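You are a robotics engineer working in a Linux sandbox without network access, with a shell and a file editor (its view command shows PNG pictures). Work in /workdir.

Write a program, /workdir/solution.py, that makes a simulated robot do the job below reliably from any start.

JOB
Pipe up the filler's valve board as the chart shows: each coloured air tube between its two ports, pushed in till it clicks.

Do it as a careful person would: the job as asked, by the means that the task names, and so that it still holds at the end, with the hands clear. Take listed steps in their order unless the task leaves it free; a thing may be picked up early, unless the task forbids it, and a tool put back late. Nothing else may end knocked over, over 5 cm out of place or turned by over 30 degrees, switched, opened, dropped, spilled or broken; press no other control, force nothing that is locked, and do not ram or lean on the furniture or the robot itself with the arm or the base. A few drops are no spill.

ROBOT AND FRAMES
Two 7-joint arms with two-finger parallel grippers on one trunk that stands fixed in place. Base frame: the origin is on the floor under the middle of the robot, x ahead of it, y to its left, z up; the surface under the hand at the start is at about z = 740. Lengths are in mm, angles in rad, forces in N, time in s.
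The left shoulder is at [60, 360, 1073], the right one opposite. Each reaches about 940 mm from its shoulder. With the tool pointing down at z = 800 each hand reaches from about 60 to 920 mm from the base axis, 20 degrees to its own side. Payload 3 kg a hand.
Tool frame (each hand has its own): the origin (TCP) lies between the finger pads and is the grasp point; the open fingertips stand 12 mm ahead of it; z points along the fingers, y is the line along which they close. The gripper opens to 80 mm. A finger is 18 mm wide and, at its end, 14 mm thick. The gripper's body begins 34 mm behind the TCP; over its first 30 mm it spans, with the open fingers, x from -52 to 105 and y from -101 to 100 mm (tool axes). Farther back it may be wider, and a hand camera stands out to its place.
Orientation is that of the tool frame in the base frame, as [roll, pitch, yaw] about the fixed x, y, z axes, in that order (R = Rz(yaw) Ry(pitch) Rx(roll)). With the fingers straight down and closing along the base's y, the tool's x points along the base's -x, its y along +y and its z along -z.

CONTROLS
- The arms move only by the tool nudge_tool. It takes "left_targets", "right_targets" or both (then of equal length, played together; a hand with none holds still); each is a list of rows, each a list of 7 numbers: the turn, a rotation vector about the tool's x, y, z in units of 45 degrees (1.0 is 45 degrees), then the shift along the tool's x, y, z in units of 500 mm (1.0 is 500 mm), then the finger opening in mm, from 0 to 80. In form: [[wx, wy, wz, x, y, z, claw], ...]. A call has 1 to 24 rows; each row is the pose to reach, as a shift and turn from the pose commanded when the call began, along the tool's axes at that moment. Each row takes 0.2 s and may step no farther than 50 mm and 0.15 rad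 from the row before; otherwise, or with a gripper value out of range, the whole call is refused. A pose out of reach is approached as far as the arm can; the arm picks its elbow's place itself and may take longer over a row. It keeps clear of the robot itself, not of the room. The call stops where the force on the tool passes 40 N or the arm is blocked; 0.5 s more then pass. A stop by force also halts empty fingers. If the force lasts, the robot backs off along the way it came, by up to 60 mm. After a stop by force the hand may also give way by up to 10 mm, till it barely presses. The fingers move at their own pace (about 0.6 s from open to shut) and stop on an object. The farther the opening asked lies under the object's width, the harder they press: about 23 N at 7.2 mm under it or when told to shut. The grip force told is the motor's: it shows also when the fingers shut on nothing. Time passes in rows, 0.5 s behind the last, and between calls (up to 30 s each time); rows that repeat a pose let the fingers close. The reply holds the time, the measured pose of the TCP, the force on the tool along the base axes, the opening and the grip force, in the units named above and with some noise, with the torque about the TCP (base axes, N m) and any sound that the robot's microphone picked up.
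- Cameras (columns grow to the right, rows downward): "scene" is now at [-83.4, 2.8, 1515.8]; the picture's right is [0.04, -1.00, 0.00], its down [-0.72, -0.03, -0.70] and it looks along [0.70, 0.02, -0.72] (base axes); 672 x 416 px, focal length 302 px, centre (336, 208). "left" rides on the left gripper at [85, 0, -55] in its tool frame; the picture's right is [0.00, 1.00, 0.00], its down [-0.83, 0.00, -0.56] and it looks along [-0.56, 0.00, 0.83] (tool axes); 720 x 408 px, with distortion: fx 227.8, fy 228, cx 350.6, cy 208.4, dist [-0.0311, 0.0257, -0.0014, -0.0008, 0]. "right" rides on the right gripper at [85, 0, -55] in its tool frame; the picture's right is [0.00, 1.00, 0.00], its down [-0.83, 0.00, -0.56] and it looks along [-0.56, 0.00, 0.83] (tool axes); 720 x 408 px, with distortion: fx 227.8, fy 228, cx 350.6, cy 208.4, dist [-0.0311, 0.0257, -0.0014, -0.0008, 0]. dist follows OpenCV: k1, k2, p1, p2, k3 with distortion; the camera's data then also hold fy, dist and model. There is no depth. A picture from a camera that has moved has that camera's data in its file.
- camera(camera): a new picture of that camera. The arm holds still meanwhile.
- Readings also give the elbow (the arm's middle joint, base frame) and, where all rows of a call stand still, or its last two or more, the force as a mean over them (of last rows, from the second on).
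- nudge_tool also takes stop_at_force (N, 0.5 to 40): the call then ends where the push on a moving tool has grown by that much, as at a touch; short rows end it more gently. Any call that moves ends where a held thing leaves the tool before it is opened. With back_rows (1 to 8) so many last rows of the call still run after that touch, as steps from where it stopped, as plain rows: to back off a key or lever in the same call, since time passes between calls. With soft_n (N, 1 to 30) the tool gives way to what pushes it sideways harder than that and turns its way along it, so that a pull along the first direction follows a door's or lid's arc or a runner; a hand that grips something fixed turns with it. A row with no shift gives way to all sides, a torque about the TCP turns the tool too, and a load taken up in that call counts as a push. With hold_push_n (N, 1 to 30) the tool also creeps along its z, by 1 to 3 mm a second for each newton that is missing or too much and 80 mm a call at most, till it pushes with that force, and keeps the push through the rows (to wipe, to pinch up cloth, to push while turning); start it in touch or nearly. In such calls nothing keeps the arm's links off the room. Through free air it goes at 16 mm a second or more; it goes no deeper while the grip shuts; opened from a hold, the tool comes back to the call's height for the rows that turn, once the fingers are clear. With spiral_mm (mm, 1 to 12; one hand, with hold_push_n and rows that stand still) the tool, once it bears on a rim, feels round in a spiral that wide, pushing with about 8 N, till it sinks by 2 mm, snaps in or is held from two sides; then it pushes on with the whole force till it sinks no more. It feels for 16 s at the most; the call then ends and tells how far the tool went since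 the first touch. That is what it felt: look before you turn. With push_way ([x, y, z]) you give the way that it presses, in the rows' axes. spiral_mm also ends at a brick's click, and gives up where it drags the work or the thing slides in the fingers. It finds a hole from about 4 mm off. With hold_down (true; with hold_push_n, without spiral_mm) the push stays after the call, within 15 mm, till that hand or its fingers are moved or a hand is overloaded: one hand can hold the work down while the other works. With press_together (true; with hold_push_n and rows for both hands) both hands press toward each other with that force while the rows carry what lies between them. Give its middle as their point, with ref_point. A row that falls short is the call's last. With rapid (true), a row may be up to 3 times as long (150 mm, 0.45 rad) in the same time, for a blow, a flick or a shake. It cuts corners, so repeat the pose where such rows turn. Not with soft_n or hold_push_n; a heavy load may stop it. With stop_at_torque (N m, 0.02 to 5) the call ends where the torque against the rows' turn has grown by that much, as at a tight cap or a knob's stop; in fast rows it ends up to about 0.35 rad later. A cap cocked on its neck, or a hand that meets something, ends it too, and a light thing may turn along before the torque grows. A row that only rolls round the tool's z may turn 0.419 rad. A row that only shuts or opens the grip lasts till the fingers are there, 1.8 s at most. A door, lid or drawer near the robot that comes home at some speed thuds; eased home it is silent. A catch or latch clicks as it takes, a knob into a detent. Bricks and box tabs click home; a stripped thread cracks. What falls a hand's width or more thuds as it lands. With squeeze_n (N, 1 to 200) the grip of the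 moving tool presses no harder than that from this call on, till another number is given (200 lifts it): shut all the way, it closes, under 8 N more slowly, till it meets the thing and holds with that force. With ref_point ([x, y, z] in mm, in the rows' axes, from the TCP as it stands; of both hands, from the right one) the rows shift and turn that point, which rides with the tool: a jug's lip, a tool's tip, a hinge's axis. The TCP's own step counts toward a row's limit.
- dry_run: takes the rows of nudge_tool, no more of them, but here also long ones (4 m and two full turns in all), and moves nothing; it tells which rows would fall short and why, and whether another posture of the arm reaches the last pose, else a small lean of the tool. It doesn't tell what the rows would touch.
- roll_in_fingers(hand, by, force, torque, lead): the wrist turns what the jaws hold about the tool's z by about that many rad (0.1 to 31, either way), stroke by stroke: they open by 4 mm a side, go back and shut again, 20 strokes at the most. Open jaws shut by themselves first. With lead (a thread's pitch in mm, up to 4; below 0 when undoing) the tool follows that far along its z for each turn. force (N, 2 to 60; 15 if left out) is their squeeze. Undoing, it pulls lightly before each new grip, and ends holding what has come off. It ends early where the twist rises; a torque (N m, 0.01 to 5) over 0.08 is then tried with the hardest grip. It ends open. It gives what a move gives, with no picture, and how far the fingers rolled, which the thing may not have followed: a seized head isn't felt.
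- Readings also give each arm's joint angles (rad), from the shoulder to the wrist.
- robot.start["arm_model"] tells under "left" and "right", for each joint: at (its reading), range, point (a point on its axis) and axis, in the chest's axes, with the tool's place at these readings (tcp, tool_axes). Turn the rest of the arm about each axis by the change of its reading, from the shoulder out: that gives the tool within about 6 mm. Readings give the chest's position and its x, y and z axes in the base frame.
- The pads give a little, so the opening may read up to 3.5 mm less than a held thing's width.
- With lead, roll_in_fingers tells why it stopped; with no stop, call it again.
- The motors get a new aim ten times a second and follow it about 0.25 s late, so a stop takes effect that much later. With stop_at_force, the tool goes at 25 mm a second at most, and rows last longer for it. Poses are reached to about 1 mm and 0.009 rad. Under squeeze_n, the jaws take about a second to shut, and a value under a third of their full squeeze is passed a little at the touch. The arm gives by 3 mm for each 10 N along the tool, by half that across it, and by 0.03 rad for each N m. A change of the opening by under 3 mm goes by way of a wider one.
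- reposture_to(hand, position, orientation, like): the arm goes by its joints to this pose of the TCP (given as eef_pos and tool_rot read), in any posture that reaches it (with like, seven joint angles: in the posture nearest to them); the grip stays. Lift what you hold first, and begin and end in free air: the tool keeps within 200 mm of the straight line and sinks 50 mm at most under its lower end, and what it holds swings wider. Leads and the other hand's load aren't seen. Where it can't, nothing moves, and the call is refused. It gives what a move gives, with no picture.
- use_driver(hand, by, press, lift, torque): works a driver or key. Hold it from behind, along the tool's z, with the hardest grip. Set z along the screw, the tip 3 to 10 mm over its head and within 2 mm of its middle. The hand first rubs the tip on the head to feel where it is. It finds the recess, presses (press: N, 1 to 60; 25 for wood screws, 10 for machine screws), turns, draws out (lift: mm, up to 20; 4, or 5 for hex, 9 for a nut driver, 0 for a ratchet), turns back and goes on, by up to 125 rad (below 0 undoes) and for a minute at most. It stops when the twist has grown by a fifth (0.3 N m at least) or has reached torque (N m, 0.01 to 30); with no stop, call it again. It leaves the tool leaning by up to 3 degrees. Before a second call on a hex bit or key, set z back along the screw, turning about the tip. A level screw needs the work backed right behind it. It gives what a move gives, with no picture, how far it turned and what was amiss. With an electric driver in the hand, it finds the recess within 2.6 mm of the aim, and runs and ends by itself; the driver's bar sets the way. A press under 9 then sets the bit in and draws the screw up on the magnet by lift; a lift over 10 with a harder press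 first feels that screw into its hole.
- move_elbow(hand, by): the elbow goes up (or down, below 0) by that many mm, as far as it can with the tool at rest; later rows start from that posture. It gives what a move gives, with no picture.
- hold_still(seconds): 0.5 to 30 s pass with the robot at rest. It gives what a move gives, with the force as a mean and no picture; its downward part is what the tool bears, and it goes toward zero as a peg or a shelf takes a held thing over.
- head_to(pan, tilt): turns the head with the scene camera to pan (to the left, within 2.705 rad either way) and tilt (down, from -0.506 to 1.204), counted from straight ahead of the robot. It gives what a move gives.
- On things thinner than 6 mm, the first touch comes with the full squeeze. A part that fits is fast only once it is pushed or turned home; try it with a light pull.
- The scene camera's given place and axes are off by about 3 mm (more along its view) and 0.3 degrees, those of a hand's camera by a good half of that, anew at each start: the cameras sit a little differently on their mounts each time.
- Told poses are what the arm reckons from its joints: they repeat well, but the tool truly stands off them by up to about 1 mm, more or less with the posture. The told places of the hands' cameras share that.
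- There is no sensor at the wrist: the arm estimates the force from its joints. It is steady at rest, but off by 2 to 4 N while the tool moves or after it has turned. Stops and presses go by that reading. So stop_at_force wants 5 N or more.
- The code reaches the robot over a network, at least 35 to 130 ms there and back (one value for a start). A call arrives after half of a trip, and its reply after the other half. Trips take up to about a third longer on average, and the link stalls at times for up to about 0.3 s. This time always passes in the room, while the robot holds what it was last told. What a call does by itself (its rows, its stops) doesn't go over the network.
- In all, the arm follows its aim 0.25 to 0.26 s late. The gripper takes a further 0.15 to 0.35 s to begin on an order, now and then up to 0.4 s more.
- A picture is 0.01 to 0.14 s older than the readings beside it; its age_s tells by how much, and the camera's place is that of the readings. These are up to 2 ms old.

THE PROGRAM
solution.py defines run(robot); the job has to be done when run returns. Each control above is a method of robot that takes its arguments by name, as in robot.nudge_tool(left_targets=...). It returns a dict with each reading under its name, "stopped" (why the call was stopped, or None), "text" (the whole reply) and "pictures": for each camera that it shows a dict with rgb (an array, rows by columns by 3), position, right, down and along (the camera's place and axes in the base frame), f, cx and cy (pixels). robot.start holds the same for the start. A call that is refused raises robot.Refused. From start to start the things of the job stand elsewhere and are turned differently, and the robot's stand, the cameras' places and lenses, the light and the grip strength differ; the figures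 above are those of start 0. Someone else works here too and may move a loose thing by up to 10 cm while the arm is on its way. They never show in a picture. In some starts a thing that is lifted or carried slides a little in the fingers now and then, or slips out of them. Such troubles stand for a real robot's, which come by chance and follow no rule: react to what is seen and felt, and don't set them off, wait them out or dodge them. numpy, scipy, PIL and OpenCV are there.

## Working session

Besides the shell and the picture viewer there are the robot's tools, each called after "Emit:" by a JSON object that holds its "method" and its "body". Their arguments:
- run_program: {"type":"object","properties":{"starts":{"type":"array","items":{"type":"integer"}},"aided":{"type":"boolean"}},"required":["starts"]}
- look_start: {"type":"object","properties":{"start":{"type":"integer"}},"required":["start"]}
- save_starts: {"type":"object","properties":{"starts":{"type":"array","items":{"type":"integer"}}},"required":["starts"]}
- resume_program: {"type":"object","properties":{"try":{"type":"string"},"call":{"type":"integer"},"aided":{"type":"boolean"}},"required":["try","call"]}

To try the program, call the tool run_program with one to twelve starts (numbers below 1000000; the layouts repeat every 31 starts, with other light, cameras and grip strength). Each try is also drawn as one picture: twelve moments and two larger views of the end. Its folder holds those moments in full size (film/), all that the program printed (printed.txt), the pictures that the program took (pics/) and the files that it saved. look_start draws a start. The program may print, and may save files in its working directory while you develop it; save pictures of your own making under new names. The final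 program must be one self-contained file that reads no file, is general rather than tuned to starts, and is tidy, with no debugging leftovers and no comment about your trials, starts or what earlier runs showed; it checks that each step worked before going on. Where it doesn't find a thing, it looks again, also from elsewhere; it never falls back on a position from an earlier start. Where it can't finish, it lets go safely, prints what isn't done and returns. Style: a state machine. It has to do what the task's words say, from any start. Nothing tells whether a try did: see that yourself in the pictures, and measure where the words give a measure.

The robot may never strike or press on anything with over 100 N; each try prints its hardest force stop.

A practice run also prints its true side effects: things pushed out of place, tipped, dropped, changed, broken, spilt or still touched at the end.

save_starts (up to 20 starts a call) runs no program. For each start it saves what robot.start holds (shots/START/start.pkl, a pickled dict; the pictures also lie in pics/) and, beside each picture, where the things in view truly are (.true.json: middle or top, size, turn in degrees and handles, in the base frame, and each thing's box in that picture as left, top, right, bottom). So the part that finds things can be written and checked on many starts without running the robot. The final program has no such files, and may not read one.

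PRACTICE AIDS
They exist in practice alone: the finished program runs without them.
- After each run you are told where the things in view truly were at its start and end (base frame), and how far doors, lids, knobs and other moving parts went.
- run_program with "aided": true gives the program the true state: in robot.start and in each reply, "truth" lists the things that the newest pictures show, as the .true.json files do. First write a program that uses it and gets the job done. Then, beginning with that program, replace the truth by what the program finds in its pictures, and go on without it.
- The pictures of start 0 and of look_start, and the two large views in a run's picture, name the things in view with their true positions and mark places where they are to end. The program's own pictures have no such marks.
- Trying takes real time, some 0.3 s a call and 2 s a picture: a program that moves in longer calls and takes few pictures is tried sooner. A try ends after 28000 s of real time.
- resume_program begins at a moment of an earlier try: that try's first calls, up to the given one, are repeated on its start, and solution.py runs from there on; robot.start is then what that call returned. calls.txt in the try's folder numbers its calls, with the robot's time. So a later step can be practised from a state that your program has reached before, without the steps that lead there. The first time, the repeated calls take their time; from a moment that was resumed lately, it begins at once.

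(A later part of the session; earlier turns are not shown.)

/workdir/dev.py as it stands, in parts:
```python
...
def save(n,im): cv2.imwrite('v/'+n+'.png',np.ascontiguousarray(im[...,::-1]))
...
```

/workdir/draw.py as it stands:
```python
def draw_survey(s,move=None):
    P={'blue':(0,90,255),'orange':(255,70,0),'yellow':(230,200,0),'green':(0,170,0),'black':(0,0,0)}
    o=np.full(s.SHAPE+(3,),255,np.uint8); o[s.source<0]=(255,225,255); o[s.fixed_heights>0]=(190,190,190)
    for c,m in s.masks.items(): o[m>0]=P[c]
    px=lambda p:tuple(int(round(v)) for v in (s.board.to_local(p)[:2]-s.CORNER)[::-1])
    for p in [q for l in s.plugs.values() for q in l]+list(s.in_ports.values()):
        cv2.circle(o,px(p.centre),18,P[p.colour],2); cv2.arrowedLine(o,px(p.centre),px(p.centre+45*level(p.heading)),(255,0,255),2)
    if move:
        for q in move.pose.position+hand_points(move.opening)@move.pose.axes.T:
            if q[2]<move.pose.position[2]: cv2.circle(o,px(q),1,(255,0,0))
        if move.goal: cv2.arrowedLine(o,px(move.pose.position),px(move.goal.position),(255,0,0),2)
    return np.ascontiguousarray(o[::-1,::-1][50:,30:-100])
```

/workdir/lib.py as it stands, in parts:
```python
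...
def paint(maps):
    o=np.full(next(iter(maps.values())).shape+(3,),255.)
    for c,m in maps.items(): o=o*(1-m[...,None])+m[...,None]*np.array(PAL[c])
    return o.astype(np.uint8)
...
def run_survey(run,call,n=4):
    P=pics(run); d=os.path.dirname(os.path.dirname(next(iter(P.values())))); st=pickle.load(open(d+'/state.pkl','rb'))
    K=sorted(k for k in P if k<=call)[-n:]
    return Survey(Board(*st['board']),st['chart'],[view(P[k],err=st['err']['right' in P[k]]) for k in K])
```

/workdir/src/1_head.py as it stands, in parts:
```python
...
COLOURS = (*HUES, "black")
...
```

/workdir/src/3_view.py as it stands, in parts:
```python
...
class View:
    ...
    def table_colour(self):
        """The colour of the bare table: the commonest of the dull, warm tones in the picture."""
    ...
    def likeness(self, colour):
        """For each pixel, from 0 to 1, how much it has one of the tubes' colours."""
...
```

View /workdir/v/a.png

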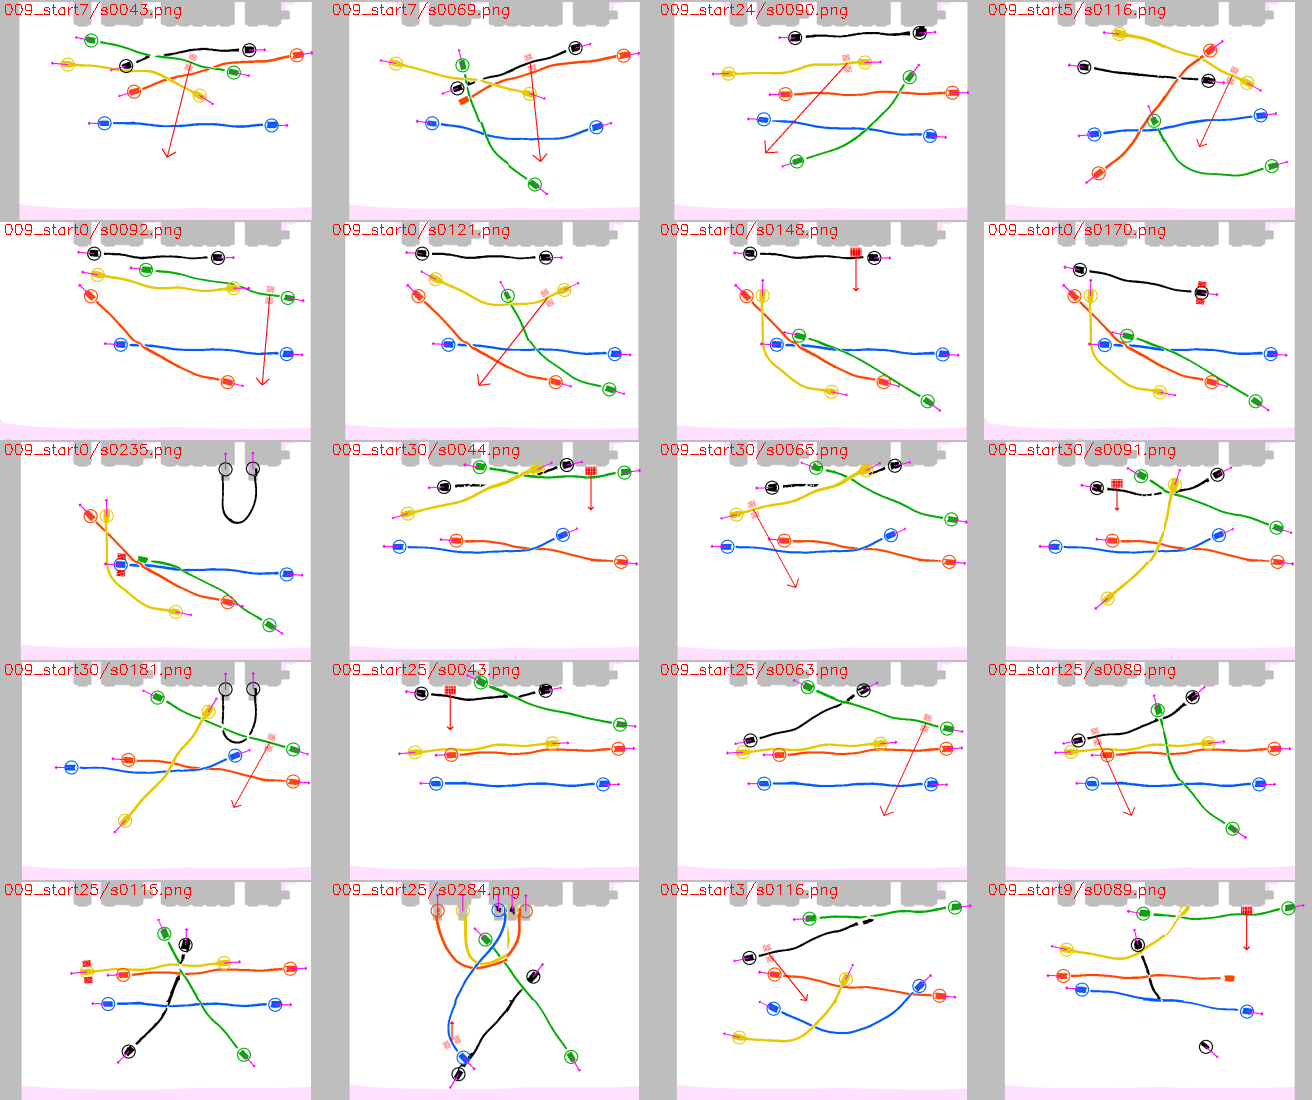

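```bash
cd /workdir; cat > t2.py <<'E'
from lib import *
S=run_survey(sys.argv[1],int(sys.argv[2])); ims=[]
print(S.right_edge,S.left_edge)
for v in S.views:
    print(v.position,v.table_colour())
    rel=np.clip(v.relative*200,0,255).astype(np.uint8)
    ims.append(cv2.resize(np.hstack([v.rgb,rel,paint({c:v.likeness(c) for c in COLOURS})]),None,fx=.62,fy=.62,interpolation=cv2.INTER_AREA))
save('a',np.vstack(ims))
E
python3 t2.py 009_start9 89
```

```text
-316.0 494.0
[ 590.91 -164.04 1013.72] [257.64 236.   192.55]
[ 348.71 -164.65 1014.03] [257. 256. 215.]
[ 348.36  172.61 1009.83] [167.98 151.   119.86]
[ 590.76  173.7  1010.03] [146.23 131.   103.42]
```

View /workdir/v/a.png

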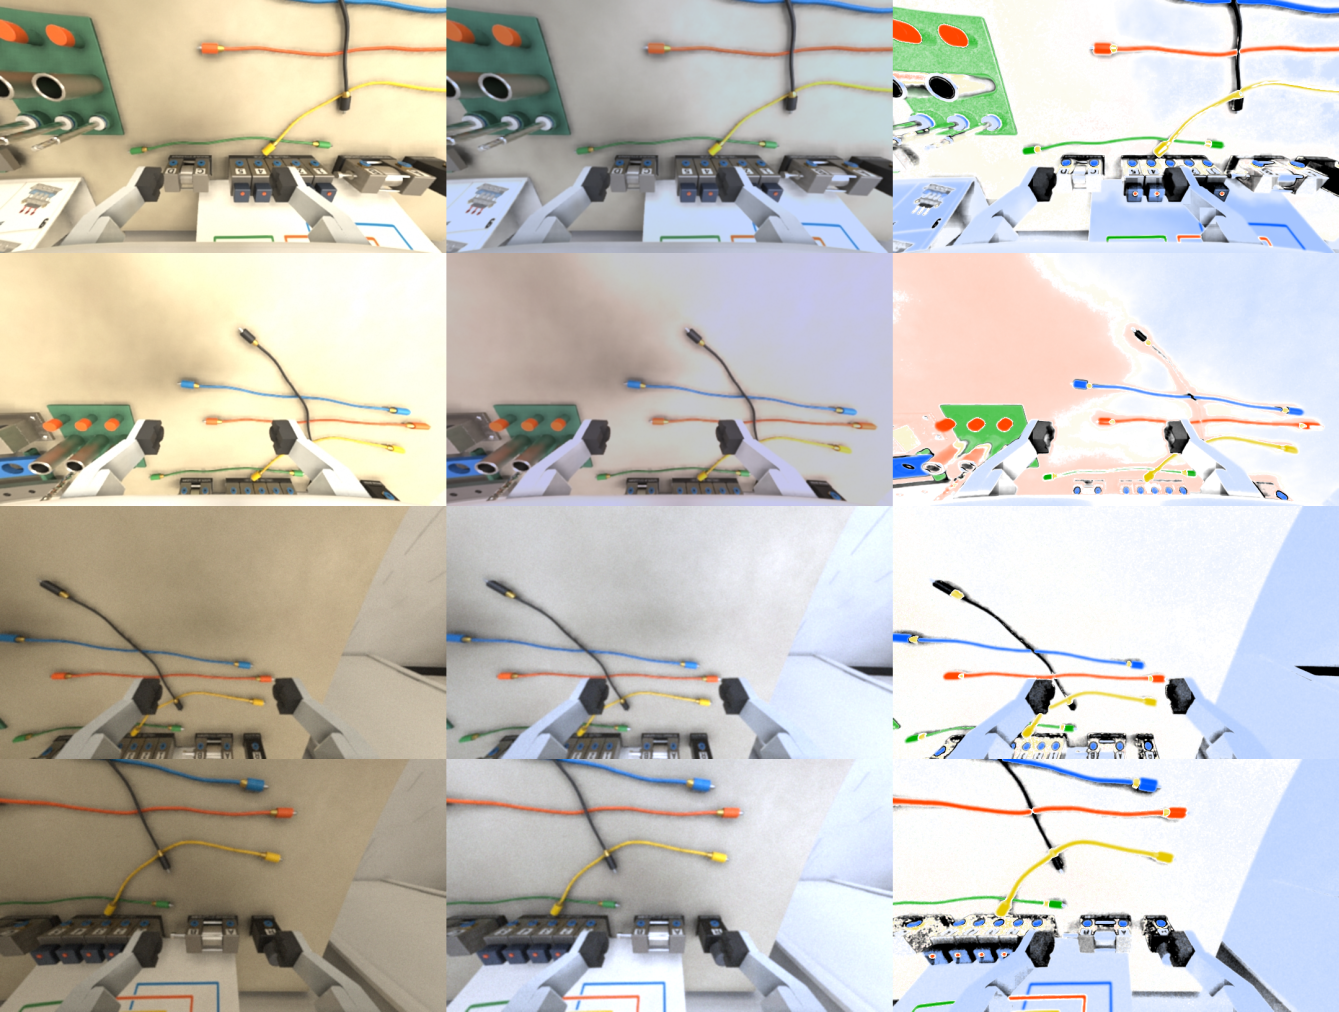

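```bash
cd /workdir && ls && wc -l src/*.py && cat src/1_head.py src/2_arm.py
```

```text
__pycache__
base.py
boards.pkl
build.sh
dev.py
draw.py
e.py
hook.py
keep
land.py
lib.py
m.py
pics
rep.py
runs
shots
sim.py
solution.py
src
start0
sv.py
t.py
t2.py
t3.py
t4.py
t5.py
t6.py
v
  121 src/1_head.py
  172 src/2_arm.py
  274 src/3_view.py
  175 src/4_survey.py
  257 src/5_plan.py
  327 src/6_job.py
 1326 total
"""Pipes up the valve board: each coloured air tube between the two ports that the chart names.

Only the hand cameras are used. Lengths are in mm, angles in degrees. A hand's attitude is its
heading (the level direction in which its camera stands out) and its tilt (how far the fingers
lean that way from straight down). A plug is held with its stem pointing along the heading.
"""
from collections import Counter
from dataclasses import dataclass, replace
from functools import cached_property, lru_cache, wraps
from itertools import product

import cv2
import numpy as np
from scipy import ndimage
from scipy.optimize import least_squares
from scipy.spatial.transform import Rotation

TABLE = 740.0
UP = np.array([0.0, 0.0, 1.0])
TRAVEL_HEIGHT = TABLE + 170

# A plug is a brass ferrule, a coloured sleeve and a steel stem; its place is the sleeve's middle.
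SLEEVE_RADIUS = 7.5
SLEEVE_HALF = 13.0
FERRULE_RADIUS = 5.0
PLUG_HALF = 23.0
TUBE_RADIUS = 3.0
TUBE_LENGTHS = {"blue": 460, "orange": 460, "yellow": 380, "green": 400, "black": 340}

# Hue and saturation of the colours, in a picture divided by the table's colour.
HUES = {"blue": (-147, 0.65), "orange": (14, 0.61), "yellow": (50, 0.63), "green": (138, 0.40)}
COLOURS = (*HUES, "black")

# The board's build, in its own axes: x into the ports, y to the left, z up from the table.
PORTS = {"R": 320, "A": 245, "B": 175, "1": 76, "2": 38, "3": 0, "4": -38, "5": -76,
         "C": -153, "D": -209}
PORT_HEIGHT = 39.0
BLOCKS = np.array([
    [[4, 299, 0], [62, 341, 72]], [[11, 305, 72], [41, 335, 105]],
    [[4, 155, 0], [62, 265, 72]], [[21, 128, 30], [39, 155, 48]],
    [[4, -99, 0], [66, 99, 72]], [[16, -91, 72], [48, 91, 94]],
    [[4, -228, 0], [62, -134, 66]], [[19, -252, 30], [37, -228, 48]],
    *[[[-1, y - 11, 28], [4, y + 11, 50]] for y in PORTS.values()]])
CHART_FOOT = 66

GRIP_TILT = 20.0
GRIP_BEHIND, GRIP_ABOVE = 3.5, 8.3
FINGERTIP_EDGE = np.array([-9.0, 0.0, 12.0])
FINGERTIP_GAP = 1.7


class Trouble(Exception):
    """A step did not go as planned."""


def remembered(method):
    """Makes a method of one argument keep its results in the instance."""
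    @wraps(method)
    def recall(self, key):
        results = vars(self).setdefault(f"known_{method.__name__}", {})
        if key not in results:
            results[key] = method(self, key)
        return results[key]
    return recall


def level(heading):
    """The level unit vector of a heading."""
    angle = np.radians(heading)
    return np.stack([np.cos(angle), np.sin(angle), 0 * angle], axis=-1)


def heading_of(vector):
    return float(np.degrees(np.arctan2(vector[1], vector[0])))


def wrapped(angle, around=0.0):
    """The same angle, within half a turn of another."""
    return (angle - around + 180) % 360 - 180 + around


def unit(vectors):
    return vectors / np.linalg.norm(vectors, axis=-1, keepdims=True)


def ramp(values, zero, one):
    """A step that rises evenly from 0 at one value to 1 at another."""
    return np.clip((values - zero) / (one - zero), 0, 1)


def corners(box):
    return np.array(list(product(*np.transpose(box))), float)


def disc(radius):
    return cv2.getStructuringElement(cv2.MORPH_ELLIPSE, (2 * radius + 1,) * 2)


@dataclass
class Pose:
    position: np.ndarray
    heading: float
    tilt: float

    @property
    def axes(self):
        lean = Rotation.from_euler("ZY", [self.heading, -self.tilt], degrees=True)
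        return lean.as_matrix() @ np.diag([1.0, -1.0, -1.0])

    def shifted(self, by):
        return replace(self, position=self.position + by)

    def at_height(self, z):
        return self.shifted((z - self.position[2]) * UP)

    def toward(self, other, share):
        return Pose(self.position + share * (other.position - self.position),
                    self.heading + share * (other.heading - self.heading),
                    self.tilt + share * (other.tilt - self.tilt))


class Arm:
    """One arm: its kinematics, its moves and its camera."""

    def __init__(self, robot, name):
        self.robot, self.name = robot, name
        self.side = 1 if name == "left" else -1
        self.reply = robot.start
        self.model = {key: np.array(value) for key, value in robot.start["arm_model"][name].items()}
        self.chest = np.array(robot.start["chest position"])
        self.pose = Pose(self.read("eef_pos"), 180.0 * self.side, 0.0)
        self.axes = self.measured_axes()
        self.opening = 80.0
        self.mount_error = np.zeros(6)

    def read(self, reading):
        return np.array(self.reply[f"{self.name}_{reading}"], float)

    def measured_axes(self):
        return Rotation.from_euler("xyz", self.read("tool_rot")).as_matrix()

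    def look(self):
        picture = self.robot.camera(camera=self.name)["pictures"][self.name]
        fingers = [self.read("eef_pos") + corners(box) @ self.measured_axes().T
                   for box in finger_boxes(self.read("grip_width"))]
        return View(picture, self.mount_error, fingers)

    def forward(self, joints):
        """The tool's position and axes, the Jacobian and the wrist's position at these joints."""
        model = self.model
        turns = Rotation.from_rotvec(model["axis"] * (joints - model["at"])[:, None]).as_matrix()
        turn, shift, axes, points = np.eye(3), self.chest, [], []
        for step, axis, point in zip(turns, model["axis"], model["point"]):
            axes.append(turn @ axis)
            points.append(turn @ point + shift)
            shift = shift + turn @ (point - step @ point)
            turn = turn @ step
        tool = turn @ model["tcp"] + shift
        jacobian = np.vstack([np.cross(axes, tool - points).T / 300, np.transpose(axes)])
        return tool, turn @ model["tool_axes"].T, jacobian, points[5]

    def posture(self, pose):
        """Joints for a pose, with the elbow up and clear of their limits; None if out of reach."""
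        bearing = -self.side * heading_of(pose.position - self.chest - self.model["point"][0])
        joints = np.radians([bearing, 30, 0, 115, 0, 40, bearing + self.side * pose.heading - 180])
        low, high = self.model["range"].T + [[0.25, 0.25, 0.25, 0.7, 0.25, 0.25, 0.25], [-0.25] * 7]
        centring = np.array([0, 0, 1e-4, 0, 1e-4, 0, 0])
        goal = pose.axes
        for _ in range(40):
            position, axes, jacobian, _ = self.forward(joints)
            miss = np.r_[(pose.position - position) / 300, cv2.Rodrigues(goal @ axes.T)[0][:, 0]]
            excess = joints - np.clip(joints, low, high)
            barrier = 0.1 * (excess != 0)
            step = np.linalg.solve(jacobian.T @ jacobian + np.diag(centring + barrier + 3e-4),
                                   jacobian.T @ miss - centring * joints - barrier * excess)
            joints = joints + step / max(1, np.abs(step).max() / 0.4)
            if np.abs(step).max() < 2e-3:
                break
        natural = abs(joints[2]) < 1.4 and abs(joints[4]) < 1.4
        return joints if natural and np.linalg.norm(miss) < 0.005 else None

    def travel(self, goal, slack=40.0, splits=3):
        """Goes to a pose in a chosen posture, straying at most by slack from the straight way."""
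        joints = self.posture(goal)
        if joints is None:
            raise Trouble(f"the {self.name} hand cannot reach that far")
        halfway = self.pose.toward(goal, 0.5)
        position, axes, _, _ = self.forward((self.read("joint angles") + joints) / 2)
        stray = np.linalg.norm(position - halfway.position) + 70 * np.linalg.norm(axes - halfway.axes)
        if stray > slack and splits and self.posture(halfway) is not None:
            self.travel(halfway, slack, splits - 1)
            self.travel(goal, slack, splits - 1)
            return
        try:
            self.reply = self.robot.reposture_to(
                hand=self.name, position=goal.position.tolist(), like=joints.tolist(),
                orientation=Rotation.from_matrix(goal.axes).as_euler("xyz").tolist())
        except self.robot.Refused:
            self.glide(goal)
            return
        if not self.arrived(goal):
            raise Trouble(f"the {self.name} arm was held up: {self.reply['stopped']}")

    def try_glide(self, goal, step=30.0, rest=0, **options):
        """Moves in a straight line, by step mm a row; tells whether the hand got there."""
        start = self.pose
        turn = np.hypot(goal.heading - start.heading, goal.tilt - start.tilt)
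        count = int(max(np.linalg.norm(goal.position - start.position) / step, turn / 6)) + 1
        way = [start.toward(goal, (i + 1) / count) for i in range(count)] + [goal] * rest
        while way:
            part, way = way[:24], way[24:]
            rows = [[*Rotation.from_matrix(self.axes.T @ pose.axes).as_rotvec() / (np.pi / 4),
                     *self.axes.T @ (pose.position - self.pose.position) / 500, self.opening]
                    for pose in part]
            self.reply = self.robot.nudge_tool(**{f"{self.name}_targets": rows}, **options)
            if not self.arrived(part[-1], "hold_push_n" in options):
                return False
        return True

    def glide(self, goal, step=30.0, rest=0, **options):
        if not self.try_glide(goal, step, rest, **options):
            raise Trouble(f"the {self.name} hand was held up: {self.reply['stopped']}")

    def arrived(self, goal, yielded=False):
        """Notes the pose now commanded: the goal or, after a stop, where the hand stands."""
        position = self.read("eef_pos")
        if not (yielded or self.reply["stopped"] or np.linalg.norm(position - goal.position) > 12):
            self.pose, self.axes = goal, goal.axes
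            return True
        self.axes = self.measured_axes()
        joints = np.degrees(self.read("joint angles"))
        wound = self.side * (180 + joints[6] + joints[4] - joints[2] - joints[0])
        self.pose = Pose(position, wrapped(heading_of(self.axes[:, 0]), wound),
                         float(np.degrees(np.arcsin(self.axes[2, 0]))))
        return False

    def grip(self, opening):
        """Sets the fingers and tells the width at which they come to rest."""
        self.opening = float(opening)
        self.try_glide(self.pose, rest=2)
        for _ in range(3):
            if abs(self.read("grip_width") - opening) < 1 or self.read("finger_force") > 8 > opening:
                break
            self.try_glide(self.pose, rest=1)
        return float(self.read("grip_width"))

    def rise(self, height=TRAVEL_HEIGHT):
        if self.pose.position[2] < height - 1:
            self.glide(self.pose.at_height(height))

    def park(self):
        home = Pose(np.array([420.0, 440.0 * self.side, TABLE + 320]), 120.0 * self.side, 0.0)
        if np.linalg.norm(self.pose.position - home.position) > 5:
            self.rise()
            self.travel(home, slack=80)


def finger_boxes(opening):
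    """Boxes round the fingers, in tool axes."""
    gap = opening / 2
    parts = [(9, 0, 14, -8, 12), (10, 5, 20, -20, -8), (11, 5, 27, -36, -20)]
    return [np.sort([[-x, side * (gap + inner), back], [x, side * (gap + outer), front]], axis=0)
            for x, inner, outer, back, front in parts for side in (1, -1)]


@lru_cache
def hand_points(opening):
    """Points all over the fingers, the gripper's body and its camera, in tool axes."""
    body = np.array([[[-13, -86, -45], [13, 86, -34]], [[-20, -103, -66], [20, 103, -45]],
                     [[-32, -103, -80], [32, 103, -66]], [[-52, -17, -83], [-27, 17, -44]],
                     [[32, -8, -80], [72, 8, -64]], [[72, -12, -85], [88, 12, -52]],
                     [[86, -12, -85], [110, 12, -46]]])
    parts = [(box, 4) for box in finger_boxes(opening)] + [(box, 11) for box in body]
    return np.array([point for box, pitch in parts for point in product(
        *[np.linspace(low, high, int((high - low) / pitch) + 2) for low, high in box.T])])


def grip_pose(centre, heading):
    """The hand's pose for holding a level plug."""
    return Pose(centre - GRIP_BEHIND * level(heading) + GRIP_ABOVE * UP, heading, GRIP_TILT)


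def pinch_pose(spot, heading):
    """The hand's pose, fingers straight down, for pinching a tube that lies on the table."""
    return Pose(np.array([spot[0], spot[1], TABLE + FINGERTIP_GAP + FINGERTIP_EDGE[2]]), heading, 0.0)


def fingertip_pose(spot, heading, tilt):
    """The hand's pose with the fingertips' rear edge just over a spot on the table."""
    pose = Pose(np.array([spot[0], spot[1], TABLE + FINGERTIP_GAP]), heading, tilt)
    return pose.shifted(-pose.axes @ FINGERTIP_EDGE)
```

```bash
cd /workdir && cat src/3_view.py
```

```text
def hue_and_saturation(image):
    red, green, blue = np.moveaxis(image, -1, 0)
    a, b = red - (green + blue) / 2, 0.866 * (green - blue)
    return np.degrees(np.arctan2(b, a)), np.hypot(a, b) / np.maximum(image.max(axis=-1), 0.4)


class View:
    """A hand camera's picture with its geometry."""

    def __init__(self, picture, mount_error, fingers=()):
        self.picture, self.fingers = picture, fingers
        told = np.array([picture["right"], picture["down"], picture["along"]], float)
        self.position = picture["position"] + mount_error[:3] @ told
        self.axes = Rotation.from_rotvec(mount_error[3:], degrees=True).as_matrix() @ told
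        self.focal = np.array([picture["f"], picture.get("fy", picture["f"])])
        self.centre = np.array([picture["cx"], picture["cy"]])
        self.distortion = np.array(picture.get("dist", np.zeros(5)), float)
        self.rgb = picture["rgb"]

    def project(self, points):
        local = (points - self.position) @ self.axes.T
        x, y = np.moveaxis(np.clip(local[..., :2] / np.maximum(local[..., 2:], 1), -3, 3), -1, 0)
        k1, k2, p1, p2, k3 = self.distortion
        r2 = x * x + y * y
        gain = 1 + r2 * (k1 + r2 * (k2 + r2 * k3)) + 2 * (p1 * y + p2 * x)
        return np.stack([x * gain + p2 * r2, y * gain + p1 * r2], axis=-1) * self.focal + self.centre

    def on_plane(self, pixels, point, normal):
        """Where the rays through some pixels meet a plane."""
        flat = (np.reshape(pixels, (-1, 1, 2)) - self.centre) / self.focal
        flat = cv2.undistortPoints(flat, np.eye(3), self.distortion)[:, 0]
        rays = np.c_[flat, np.ones(len(flat))] @ self.axes
        return self.position + rays * ((point - self.position) @ normal / (rays @ normal))[:, None]

    def sample(self, image, points, outside=0.0):
        """An image's values where a 2-D array of points shows."""
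        return cv2.remap(image, self.project(points).astype(np.float32), None, cv2.INTER_LINEAR,
                         borderValue=(outside,) * 3)

    def visible(self, solids=()):
        """1 where neither the hand nor one of the given convex solids is in the way, else 0."""
        mask = np.ones(self.rgb.shape[:2], np.uint8)
        mask[-16:] = 0
        for solid in (*self.fingers, *solids):
            if ((solid - self.position) @ self.axes[2]).max() > 1:
                cv2.fillConvexPoly(mask, cv2.convexHull(self.outline(solid)), 0)
        return cv2.erode(mask, np.ones((3, 3))).astype(np.float32)

    @cached_property
    def beside_hand(self):
        return self.visible()

    def outline(self, solid):
        """Pixels along the lines between a solid's corners, as far as they are near the picture."""
        share = np.linspace(0, 1, 12)[:, None, None, None]
        pixels = self.project(share * solid + (1 - share) * solid[:, None]).reshape(-1, 2)
        return np.round(np.clip(pixels, -60, np.add(self.rgb.shape[1::-1], 60))).astype(np.int32)

    def table_colour(self):
        """The colour of the bare table: the commonest of the dull, warm tones in the picture."""
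        pixels = cv2.resize(self.rgb, None, fx=0.2, fy=0.2, interpolation=cv2.INTER_AREA)
        rows, columns = np.indices(pixels.shape[:2]).reshape(2, -1)
        spots = self.on_plane(np.c_[columns, rows] * 5.0 + 2, TABLE * UP, UP)
        ahead = (spots - self.position) @ self.axes[2] > 0
        on_table = ahead & (np.abs(spots[:, 0] - 540) < 200) & (np.abs(spots[:, 1] - 20) < 360)
        pixels = pixels.reshape(-1, 3)[on_table if on_table.sum() > 50 else ahead] + 1.0
        return np.median(pixels / pixels[:, 1:2], axis=0) * np.percentile(pixels[:, 1], 60)

    @cached_property
    def relative(self):
        """The picture, smoothed and divided by the table's colour."""
        smooth = cv2.GaussianBlur(self.rgb.astype(np.float32), (0, 0), 0.6)
        return smooth / self.table_colour().astype(np.float32)

    @cached_property
    def tones(self):
        return hue_and_saturation(self.relative)

    @remembered
    def likeness(self, colour):
        """For each pixel, from 0 to 1, how much it has one of the tubes' colours."""
        hue, saturation = self.tones
        if colour in HUES:
            wanted, full = HUES[colour]
            width = 12 if colour in ("orange", "yellow") else 28
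            alike = np.clip(3 - 2.5 * np.abs(wrapped(hue - wanted)) / width, 0, 1)
            return alike * np.clip(saturation / full, 0, 1)
        light = np.minimum(self.relative.max(axis=-1), 1.1)
        size = int(np.clip(32 * self.focal[0] / (self.position[2] - TABLE), 15, 91))
        around = cv2.morphologyEx(light, cv2.MORPH_CLOSE, np.ones((size, size)))
        dark = ramp(light / np.maximum(around, 0.65), 0.84, 0.44)
        red, green, blue = np.moveaxis(cv2.GaussianBlur(self.relative, (0, 0), 0.7), -1, 0)
        cooler_than_shadow = ramp((blue - red) / np.maximum(light, 0.35), -0.08, -0.02)
        neutral = ramp((green - red) / np.maximum(light, 0.35), 0.2, 0.1)
        return dark * cooler_than_shadow * neutral * ramp(saturation, 0.36, 0.26)


@dataclass
class Board:
    """The valve board's place: its origin lies at the table's level under port 3."""
    origin: np.ndarray
    heading: float

    @property
    def axes(self):
        return np.array([level(self.heading), level(self.heading + 90), UP])

    def to_base(self, points):
        return self.origin + np.asarray(points, float) @ self.axes

    def to_local(self, points):
        return (points - self.origin) @ self.axes.T

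    def port(self, name):
        return self.to_base([0, PORTS[name], PORT_HEIGHT])

    def pose(self, x, y, z, heading, tilt):
        return Pose(self.to_base([x, y, z]), self.heading + heading, tilt)

    def seat(self, name):
        """The place of a plug that is home in a port."""
        return self.port(name) - (SLEEVE_HALF + 1) * self.axes[0]


def find_board(view):
    """Finds the row of blue port rings by its spacing."""
    blue = cv2.GaussianBlur(view.likeness("blue"), (0, 0), 1.5)
    _, _, stats, middles = cv2.connectedComponentsWithStats((blue > 0.4).astype(np.uint8))
    ring_sized = (stats[:, 4] > 8) & (stats[:, 2:4].max(axis=1) < 30)
    if ring_sized.sum() < 7:
        return None
    rings = view.on_plane(middles[ring_sized], (TABLE + PORT_HEIGHT) * UP, UP)
    best, found = 7.0, None
    for heading in np.arange(-30, 30.1, 0.5):
        row = np.outer(list(PORTS.values()), level(heading + 90))
        gaps = np.linalg.norm(rings[:, None, None] + row[:, None] - rings, axis=-1).min(axis=-1)
        scores = np.exp(-gaps ** 2 / 70).sum(axis=1)
        if scores.max() > best:
            best, found = scores.max(), Board(rings[scores.argmax()] - PORT_HEIGHT * UP, heading)
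    return found


def find_ring(view, board, name):
    """The pixel of the middle of a port's blue ring, or None where it does not show whole."""
    across, upward = np.meshgrid(*[np.arange(-20, 20.1, 0.25)] * 2)
    patch = board.port(name) + across[..., None] * board.axes[1] + upward[..., None] * UP
    radius = np.hypot(across, upward)[32:-32, 32:-32]
    ring = cv2.GaussianBlur(((radius > 3.6) & (radius < 8.2)).astype(np.float32), (0, 0), 3)
    match = cv2.matchTemplate(view.sample(view.likeness("blue"), patch), ring, cv2.TM_CCOEFF_NORMED)
    row, column = np.unravel_index(match.argmax(), match.shape)
    around = patch[row + 12:row + 85, column + 12:column + 85]
    if match.max() < 0.75 or view.sample(view.beside_hand, around).mean() < 0.97:
        return None
    return view.project(around[36, 36])


def fit_board(board, sightings):
    """Fits the board's place and the cameras' mounting errors to (hand, picture, port, pixel) items."""
    hands = sorted({sighting[0] for sighting in sightings})
    spread = np.array([1.5, 1.5, 2.5, 0.2, 0.2, 0.2])

    def unpack(values):
        return Board(values[:3], values[3]), dict(zip(hands, values[4:].reshape(-1, 6) * spread))

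    def misses(values):
        trial, errors = unpack(values)
        seen = [View(picture, errors[hand]).project(trial.port(name)) - pixel
                for hand, picture, name, pixel in sightings]
        return np.r_[np.ravel(seen), values[4:]]

    first = np.r_[board.origin, board.heading, np.zeros(6 * len(hands))]
    return unpack(least_squares(misses, first, loss="soft_l1", max_nfev=15).x)


def read_chart(view, board):
    """Reads which two ports each colour joins, from the order of the lines that leave the ports."""
    paper = cv2.morphologyEx(view.relative, cv2.MORPH_CLOSE, np.ones((1, 13)))
    printed = view.relative / np.maximum(paper, 0.05)
    hue, saturation = hue_and_saturation(printed)
    ink = (printed.min(axis=-1) < 0.68) & (paper.min(axis=-1) > 0.8)
    votes = Counter()
    for row in range(len(ink)):
        runs, count = ndimage.label(ink[row])
        if count < len(PORTS):
            continue
        middles = np.ravel(ndimage.center_of_mass(ink[row], runs, range(1, count + 1)))
        spots = board.to_local(view.on_plane(np.c_[middles, np.full(count, row)],
                                             board.to_base([CHART_FOOT + 40, 0, 0]), board.axes[0]))
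        lines = []
        for (_, y, z), column in sorted(zip(spots.tolist(), np.round(middles).astype(int)),
                                        key=lambda line: -line[0][1]):
            if PORTS["D"] < y < PORTS["R"] and z > 0:
                nearest = min(HUES, key=lambda name: abs(wrapped(hue[row, column] - HUES[name][0])))
                lines.append(nearest if saturation[row, column] > 0.17 else "black")
        if sorted(lines) == sorted(2 * COLOURS):
            votes[tuple(lines)] += 1
    for lines, count in votes.most_common(1):
        if count >= 4 and count > 0.7 * sum(votes.values()):
            return {colour: [port for port, line in zip(PORTS, lines) if line == colour]
                    for colour in COLOURS}
    return None


@dataclass
class Plug:
    colour: str
    centre: np.ndarray
    heading: float
    score: float = 0.0


def sleeve_probes(view, centres, axes):
    """Points just inside and just outside the outlines of sleeves, with their weights."""
    rays = centres - view.position
    sideways = unit(np.cross(axes, rays))
    frames = np.stack([axes, sideways, np.cross(axes, sideways)], axis=1)
    pixel = np.clip(np.linalg.norm(rays[0]) / view.focal[0], 0.7, 1.5)
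    stem_is_far = np.sum(axes * rays) > 0
    rims = {1: SLEEVE_RADIUS, -1: FERRULE_RADIUS} if stem_is_far else {1: -SLEEVE_RADIUS, -1: SLEEVE_RADIUS}
    probes = []
    for margin, inside, sign in product((1.0, 2.4), (1, -1), (1, -1)):
        shrink = inside * margin * pixel
        probes += [(along, sign * (SLEEVE_RADIUS - shrink), 0, inside * 0.6 / 28)
                   for along in np.linspace(-10, 10, 7)]
        probes += [(sign * (SLEEVE_HALF - shrink), rims[sign] * np.sin(angle),
                    rims[sign] * np.cos(angle), inside * 0.4 / 16)
                   for angle in (-0.7, -0.45, 0.45, 0.7)]
    probes = np.array(probes)
    return centres[:, None] + probes[:, :3] @ frames, probes[:, 3]


def sleeve_scores(view, colour, centres, axes):
    """How well sleeves at these places, lying along these axes, match the picture (at best 1)."""
    points, weights = sleeve_probes(view, centres, axes)
    return view.sample(view.likeness(colour), points) @ weights


def fit_plug(view, guess, spans, stiffness=0.01):
    """Fits a level plug to the picture. Spans: the search along it, across it and in heading."""
    frame = np.array([level(guess.heading), level(guess.heading + 90)])
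    steps = np.array(list(product(*[np.linspace(-1, 1, 7) if span else [0] for span in spans])))
    best = np.zeros(3)
    for scale in (1, 0.5, 0.25, 0.1):
        shares = best + scale * steps
        changes = shares * spans
        centres, headings = guess.centre + changes[:, :2] @ frame, guess.heading + changes[:, 2]
        scores = sleeve_scores(view, guess.colour, centres, level(headings))
        i = np.argmax(scores - stiffness * np.sum(shares ** 2, axis=1))
        best = shares[i]
    return Plug(guess.colour, centres[i], headings[i], scores[i])


def tail_evidence(view, plug):
    """How plainly a brass ferrule, and how plainly a tube, show behind a plug."""
    back = -level(plug.heading)
    ferrule = plug.centre + np.outer([16, 18, 20], back)
    fan = -level(plug.heading + np.arange(-50, 51, 5.0))
    tube = plug.centre + PLUG_HALF * back - UP + np.array([8, 14, 20])[:, None, None] * fan
    return np.array([np.sort(view.sample(view.likeness("yellow"), ferrule[None])[0])[1:].mean(),
                     view.sample(view.likeness(plug.colour), tube).mean(axis=0).max()])


def lying_plug(view, colour, spot):
    """The plug that lies on the table at about this spot, or None."""
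    headings = np.arange(0, 180, 10.0)
    scores = sleeve_scores(view, colour, np.tile(spot, (len(headings), 1)), level(headings))
    both_ways = [fit_plug(view, Plug(colour, spot, headings[scores.argmax()] - turn), (7, 3, 18))
                 for turn in (0, 180)]
    turned, plug = sorted(both_ways, key=lambda plug: tail_evidence(view, plug).sum())
    ferrule, tube = tail_evidence(view, plug)
    plain = plug.score > 0.4 and ferrule > 0.25 and ferrule + tube > tail_evidence(view, turned).sum() + 0.2
    return plug if plain else None
```

```bash
cd /workdir && cat src/4_survey.py
```

```text
class Survey:
    """A map of the table before the board, one cell to the mm, made from several views."""

    CORNER = np.array([-540, -460])
    SHAPE = (660, 1040)
    CLUTTER_HEIGHT = 150
    x, y = np.broadcast_arrays(np.arange(SHAPE[0], dtype=np.float32)[:, None] + int(CORNER[0]),
                               np.arange(SHAPE[1], dtype=np.float32) + int(CORNER[1]))

    def __init__(self, board, chart, views):
        self.board, self.views = board, views
        self.in_ports = self.find_in_ports(chart)
        self.solids = [*BLOCKS, *[np.array([[-40, PORTS[port] - 9, 30], [0, PORTS[port] + 9, 48]])
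                                  for port in self.in_ports]]
        self.source, layers = self.stitch()
        self.bare = (self.source >= 0) & (layers.pop("unlike table") < 0.5)
        self.right_edge, self.left_edge = self.free_strip()
        self.masks = self.tube_masks(layers)
        self.thick = {colour: cv2.morphologyEx(mask, cv2.MORPH_OPEN, disc(5))
                      for colour, mask in self.masks.items()}
        self.plugs = {colour: self.find_lying(colour) for colour in COLOURS}

    def to_base(self, cells, height):
        flat = np.asarray(cells) + self.CORNER
        return self.board.to_base(np.concatenate([flat, np.full_like(flat[..., :1], height, float)], -1))

    def lookup(self, layer, points):
        cells = np.round(self.board.to_local(points)[..., :2] - self.CORNER).astype(int)
        cells = np.clip(cells, 0, np.subtract(self.SHAPE, 1))
        return layer[cells[..., 0], cells[..., 1]]

    def find_in_ports(self, chart):
        found = {}
        for colour, ports in chart.items():
            for port in ports:
                seat = self.board.seat(port)
                around = (seat + corners([[-16, -9, 0], [16, 9, 0]]) @ self.board.axes)[None]
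                clear = [view for view in self.views if view.sample(view.beside_hand, around).min() > 0.5]
                view = min(clear or self.views, key=lambda view: np.linalg.norm(view.position - seat))
                plug = fit_plug(view, Plug(colour, seat, self.board.heading), (5, 2, 0))
                if plug.score > 0.25 and tail_evidence(view, plug)[0] > 0.25:
                    found[port] = plug
        return found

    def stitch(self):
        """For each cell, the nearest view that shows it, and what that view shows there."""
        solids = [self.board.to_base(corners(box)) for box in self.solids]
        points = self.to_base(np.moveaxis(np.indices(np.floor_divide(self.SHAPE, 4)), 0, -1) * 4 + 1.5, 5.0)
        nearest, source = np.full(self.SHAPE, np.inf, np.float32), np.full(self.SHAPE, -1, np.int8)
        layers = {name: np.zeros(self.SHAPE, np.float32) for name in (*COLOURS, "unlike table")}
        for index, view in enumerate(self.views):
            pixels = cv2.resize(np.float32(view.project(points)), self.SHAPE[::-1])
            distance = np.linalg.norm(points - view.position, axis=-1)
            coarseness = cv2.resize(np.float32(distance ** 3 / (view.position[2] - TABLE) ** 2), self.SHAPE[::-1])
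            shown = cv2.remap(view.visible(solids), pixels, None, cv2.INTER_LINEAR) > 0.9
            better = shown & (coarseness < nearest)
            nearest[better], source[better] = coarseness[better], index
            images = {colour: view.likeness(colour) for colour in COLOURS}
            images["unlike table"] = np.float32((view.tones[1] > 0.14) | (view.relative[..., 1] < 0.45))
            for name, image in images.items():
                layers[name][better] = cv2.remap(image, pixels, None, cv2.INTER_LINEAR)[better]
        return source, layers

    def free_strip(self):
        """How far to the right and to the left the table is free of other things."""
        other = np.uint8((self.source >= 0) & ~self.bare & (self.x > -420) & (self.x < 0))
        other = cv2.morphologyEx(other, cv2.MORPH_OPEN, np.ones((20, 5)))
        taken = self.y[0, other.sum(axis=0) > 130]
        return (max(taken[taken < PORTS["D"] - 60], default=self.y.min()),
                min(taken[taken > PORTS["R"] + 60], default=self.y.max()))

    def tube_masks(self, layers):
        """Where each tube lies. Beside other things, where shadows fall, black has to be deep."""
        inside = (self.y > self.right_edge + 3) & (self.y < self.left_edge - 3) & (self.x < 45)
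        masks = {colour: without_specks((layers[colour] > 0.42) & inside) for colour in HUES}
        shaded = (cv2.dilate(sum(masks.values()), disc(8)) > 0) | (self.x > 5)
        deep = cv2.morphologyEx(np.uint8(layers["black"] > 0.7), cv2.MORPH_OPEN, disc(2)) > 0
        masks["black"] = without_specks(((layers["black"] > 0.4) & ~shaded | deep) & inside)
        return masks

    def find_lying(self, colour):
        _, _, stats, middles = cv2.connectedComponentsWithStats(self.thick[colour])
        plugs = []
        for area, middle in zip(stats[1:, 4], middles[1:]):
            spot = self.to_base(middle[::-1], SLEEVE_RADIUS)
            plug = lying_plug(self.views[self.lookup(self.source, spot)], colour, spot) if area > 120 else None
            if plug and all(np.linalg.norm(plug.centre - other.centre) > 12 for other in plugs):
                plugs.append(plug)
        return sorted(plugs, key=lambda plug: -plug.score)[:2 - len(self.ends_in(colour))]

    def ends_in(self, colour):
        return [port for port, plug in self.in_ports.items() if plug.colour == colour]

    @remembered
    def tube_points(self, colour):
        """Points along a tube's thin part, about 10 mm apart, each with the tube's heading there."""
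        thin = self.masks[colour] & ~cv2.dilate(self.thick[colour], disc(12))
        cells = np.argwhere(without_specks(thin))
        _, firsts = np.unique(cells // 10, axis=0, return_index=True)
        points = []
        for cell in cells[firsts]:
            near = cells[np.linalg.norm(cells - cell, axis=1) < 13]
            if len(near) > 70:
                sizes, ways = np.linalg.eigh(np.cov(near.T))
                point = self.to_base(near.mean(axis=0), TUBE_RADIUS)
                if sizes[1] > 5 * sizes[0] and all(np.linalg.norm(point - p) > 6 for p, _ in points):
                    points.append((point, heading_of(ways[:, 1]) + self.board.heading))
        return points

    def reach_from_board(self, colour):
        """How far the farthest part of a tube lies from the board."""
        depths = -self.x[self.masks[colour] > 0]
        return np.percentile(depths, 90) if len(depths) else np.inf

    @cached_property
    def fixed_heights(self):
        """The height of all that the hand must not touch, with a margin."""
        heights = np.float32(np.maximum(self.x - CHART_FOOT, 0) * 4)
        heights[(self.y < self.right_edge) | (self.y > self.left_edge)] = self.CLUTTER_HEIGHT
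        for low, high in self.solids:
            (x0, y0), (x1, y1) = low[:2] - self.CORNER, high[:2] - self.CORNER + 1
            heights[x0:x1, y0:y1] = np.maximum(heights[x0:x1, y0:y1], high[2] + 3)
        return cv2.dilate(heights, disc(3))

    @cached_property
    def lasting_heights(self):
        """The same, with the fitted tubes."""
        return np.maximum(self.fixed_heights, 20 * np.uint8(self.fitted_tubes))

    @cached_property
    def heights(self):
        """The same, with all tubes and their plugs."""
        heights = self.lasting_heights
        for colour in COLOURS:
            heights = np.maximum(heights, self.masks[colour] * 2 * TUBE_RADIUS)
            heights = np.maximum(heights, self.thick[colour] * 2 * SLEEVE_RADIUS)
        return heights

    @cached_property
    def fitted_tubes(self):
        """Where the tubes lie that have both ends in."""
        masks = [self.masks[colour] for colour in COLOURS if len(self.ends_in(colour)) == 2]
        return sum(masks, np.zeros(self.SHAPE, np.uint8)) > 0

    def has_room(self, pose, opening, heights=None):
        """Whether the hand can come straight down to a pose."""
        points = pose.position + hand_points(opening) @ pose.axes.T
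        below = self.lookup(self.heights if heights is None else heights, points)
        return not np.any((below > 0) & (below > points[:, 2] - TABLE))

    def alone_between(self, colour, pose, opening):
        """Whether no other tube than this one would lie between the fingers."""
        gap = [(x, y, 12) for x in range(-9, 10, 3) for y in np.linspace(-opening, opening, 15) / 2]
        points = pose.position + np.array(gap) @ pose.axes.T
        return all(self.lookup(self.masks[other], points).sum() < 2 for other in COLOURS if other != colour)

    @remembered
    def clearance(self, colour):
        """For each cell, the distance to the nearest thing other than this tube."""
        free = (self.fixed_heights == 0) & (self.x > -480)
        for other in COLOURS:
            if other != colour:
                free &= self.masks[other] == 0
        return cv2.distanceTransform(np.uint8(free), cv2.DIST_L2, 3)


def without_specks(mask):
    """A mask with its pinholes shut and without its short pieces."""
    mask = cv2.morphologyEx(np.uint8(mask), cv2.MORPH_CLOSE, disc(1))
    _, labels, stats, _ = cv2.connectedComponentsWithStats(mask)
    keep = (np.hypot(stats[:, 2], stats[:, 3]) > 24) & (stats[:, 4] > 90)
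    keep[0] = False
    return np.uint8(keep[labels])
```

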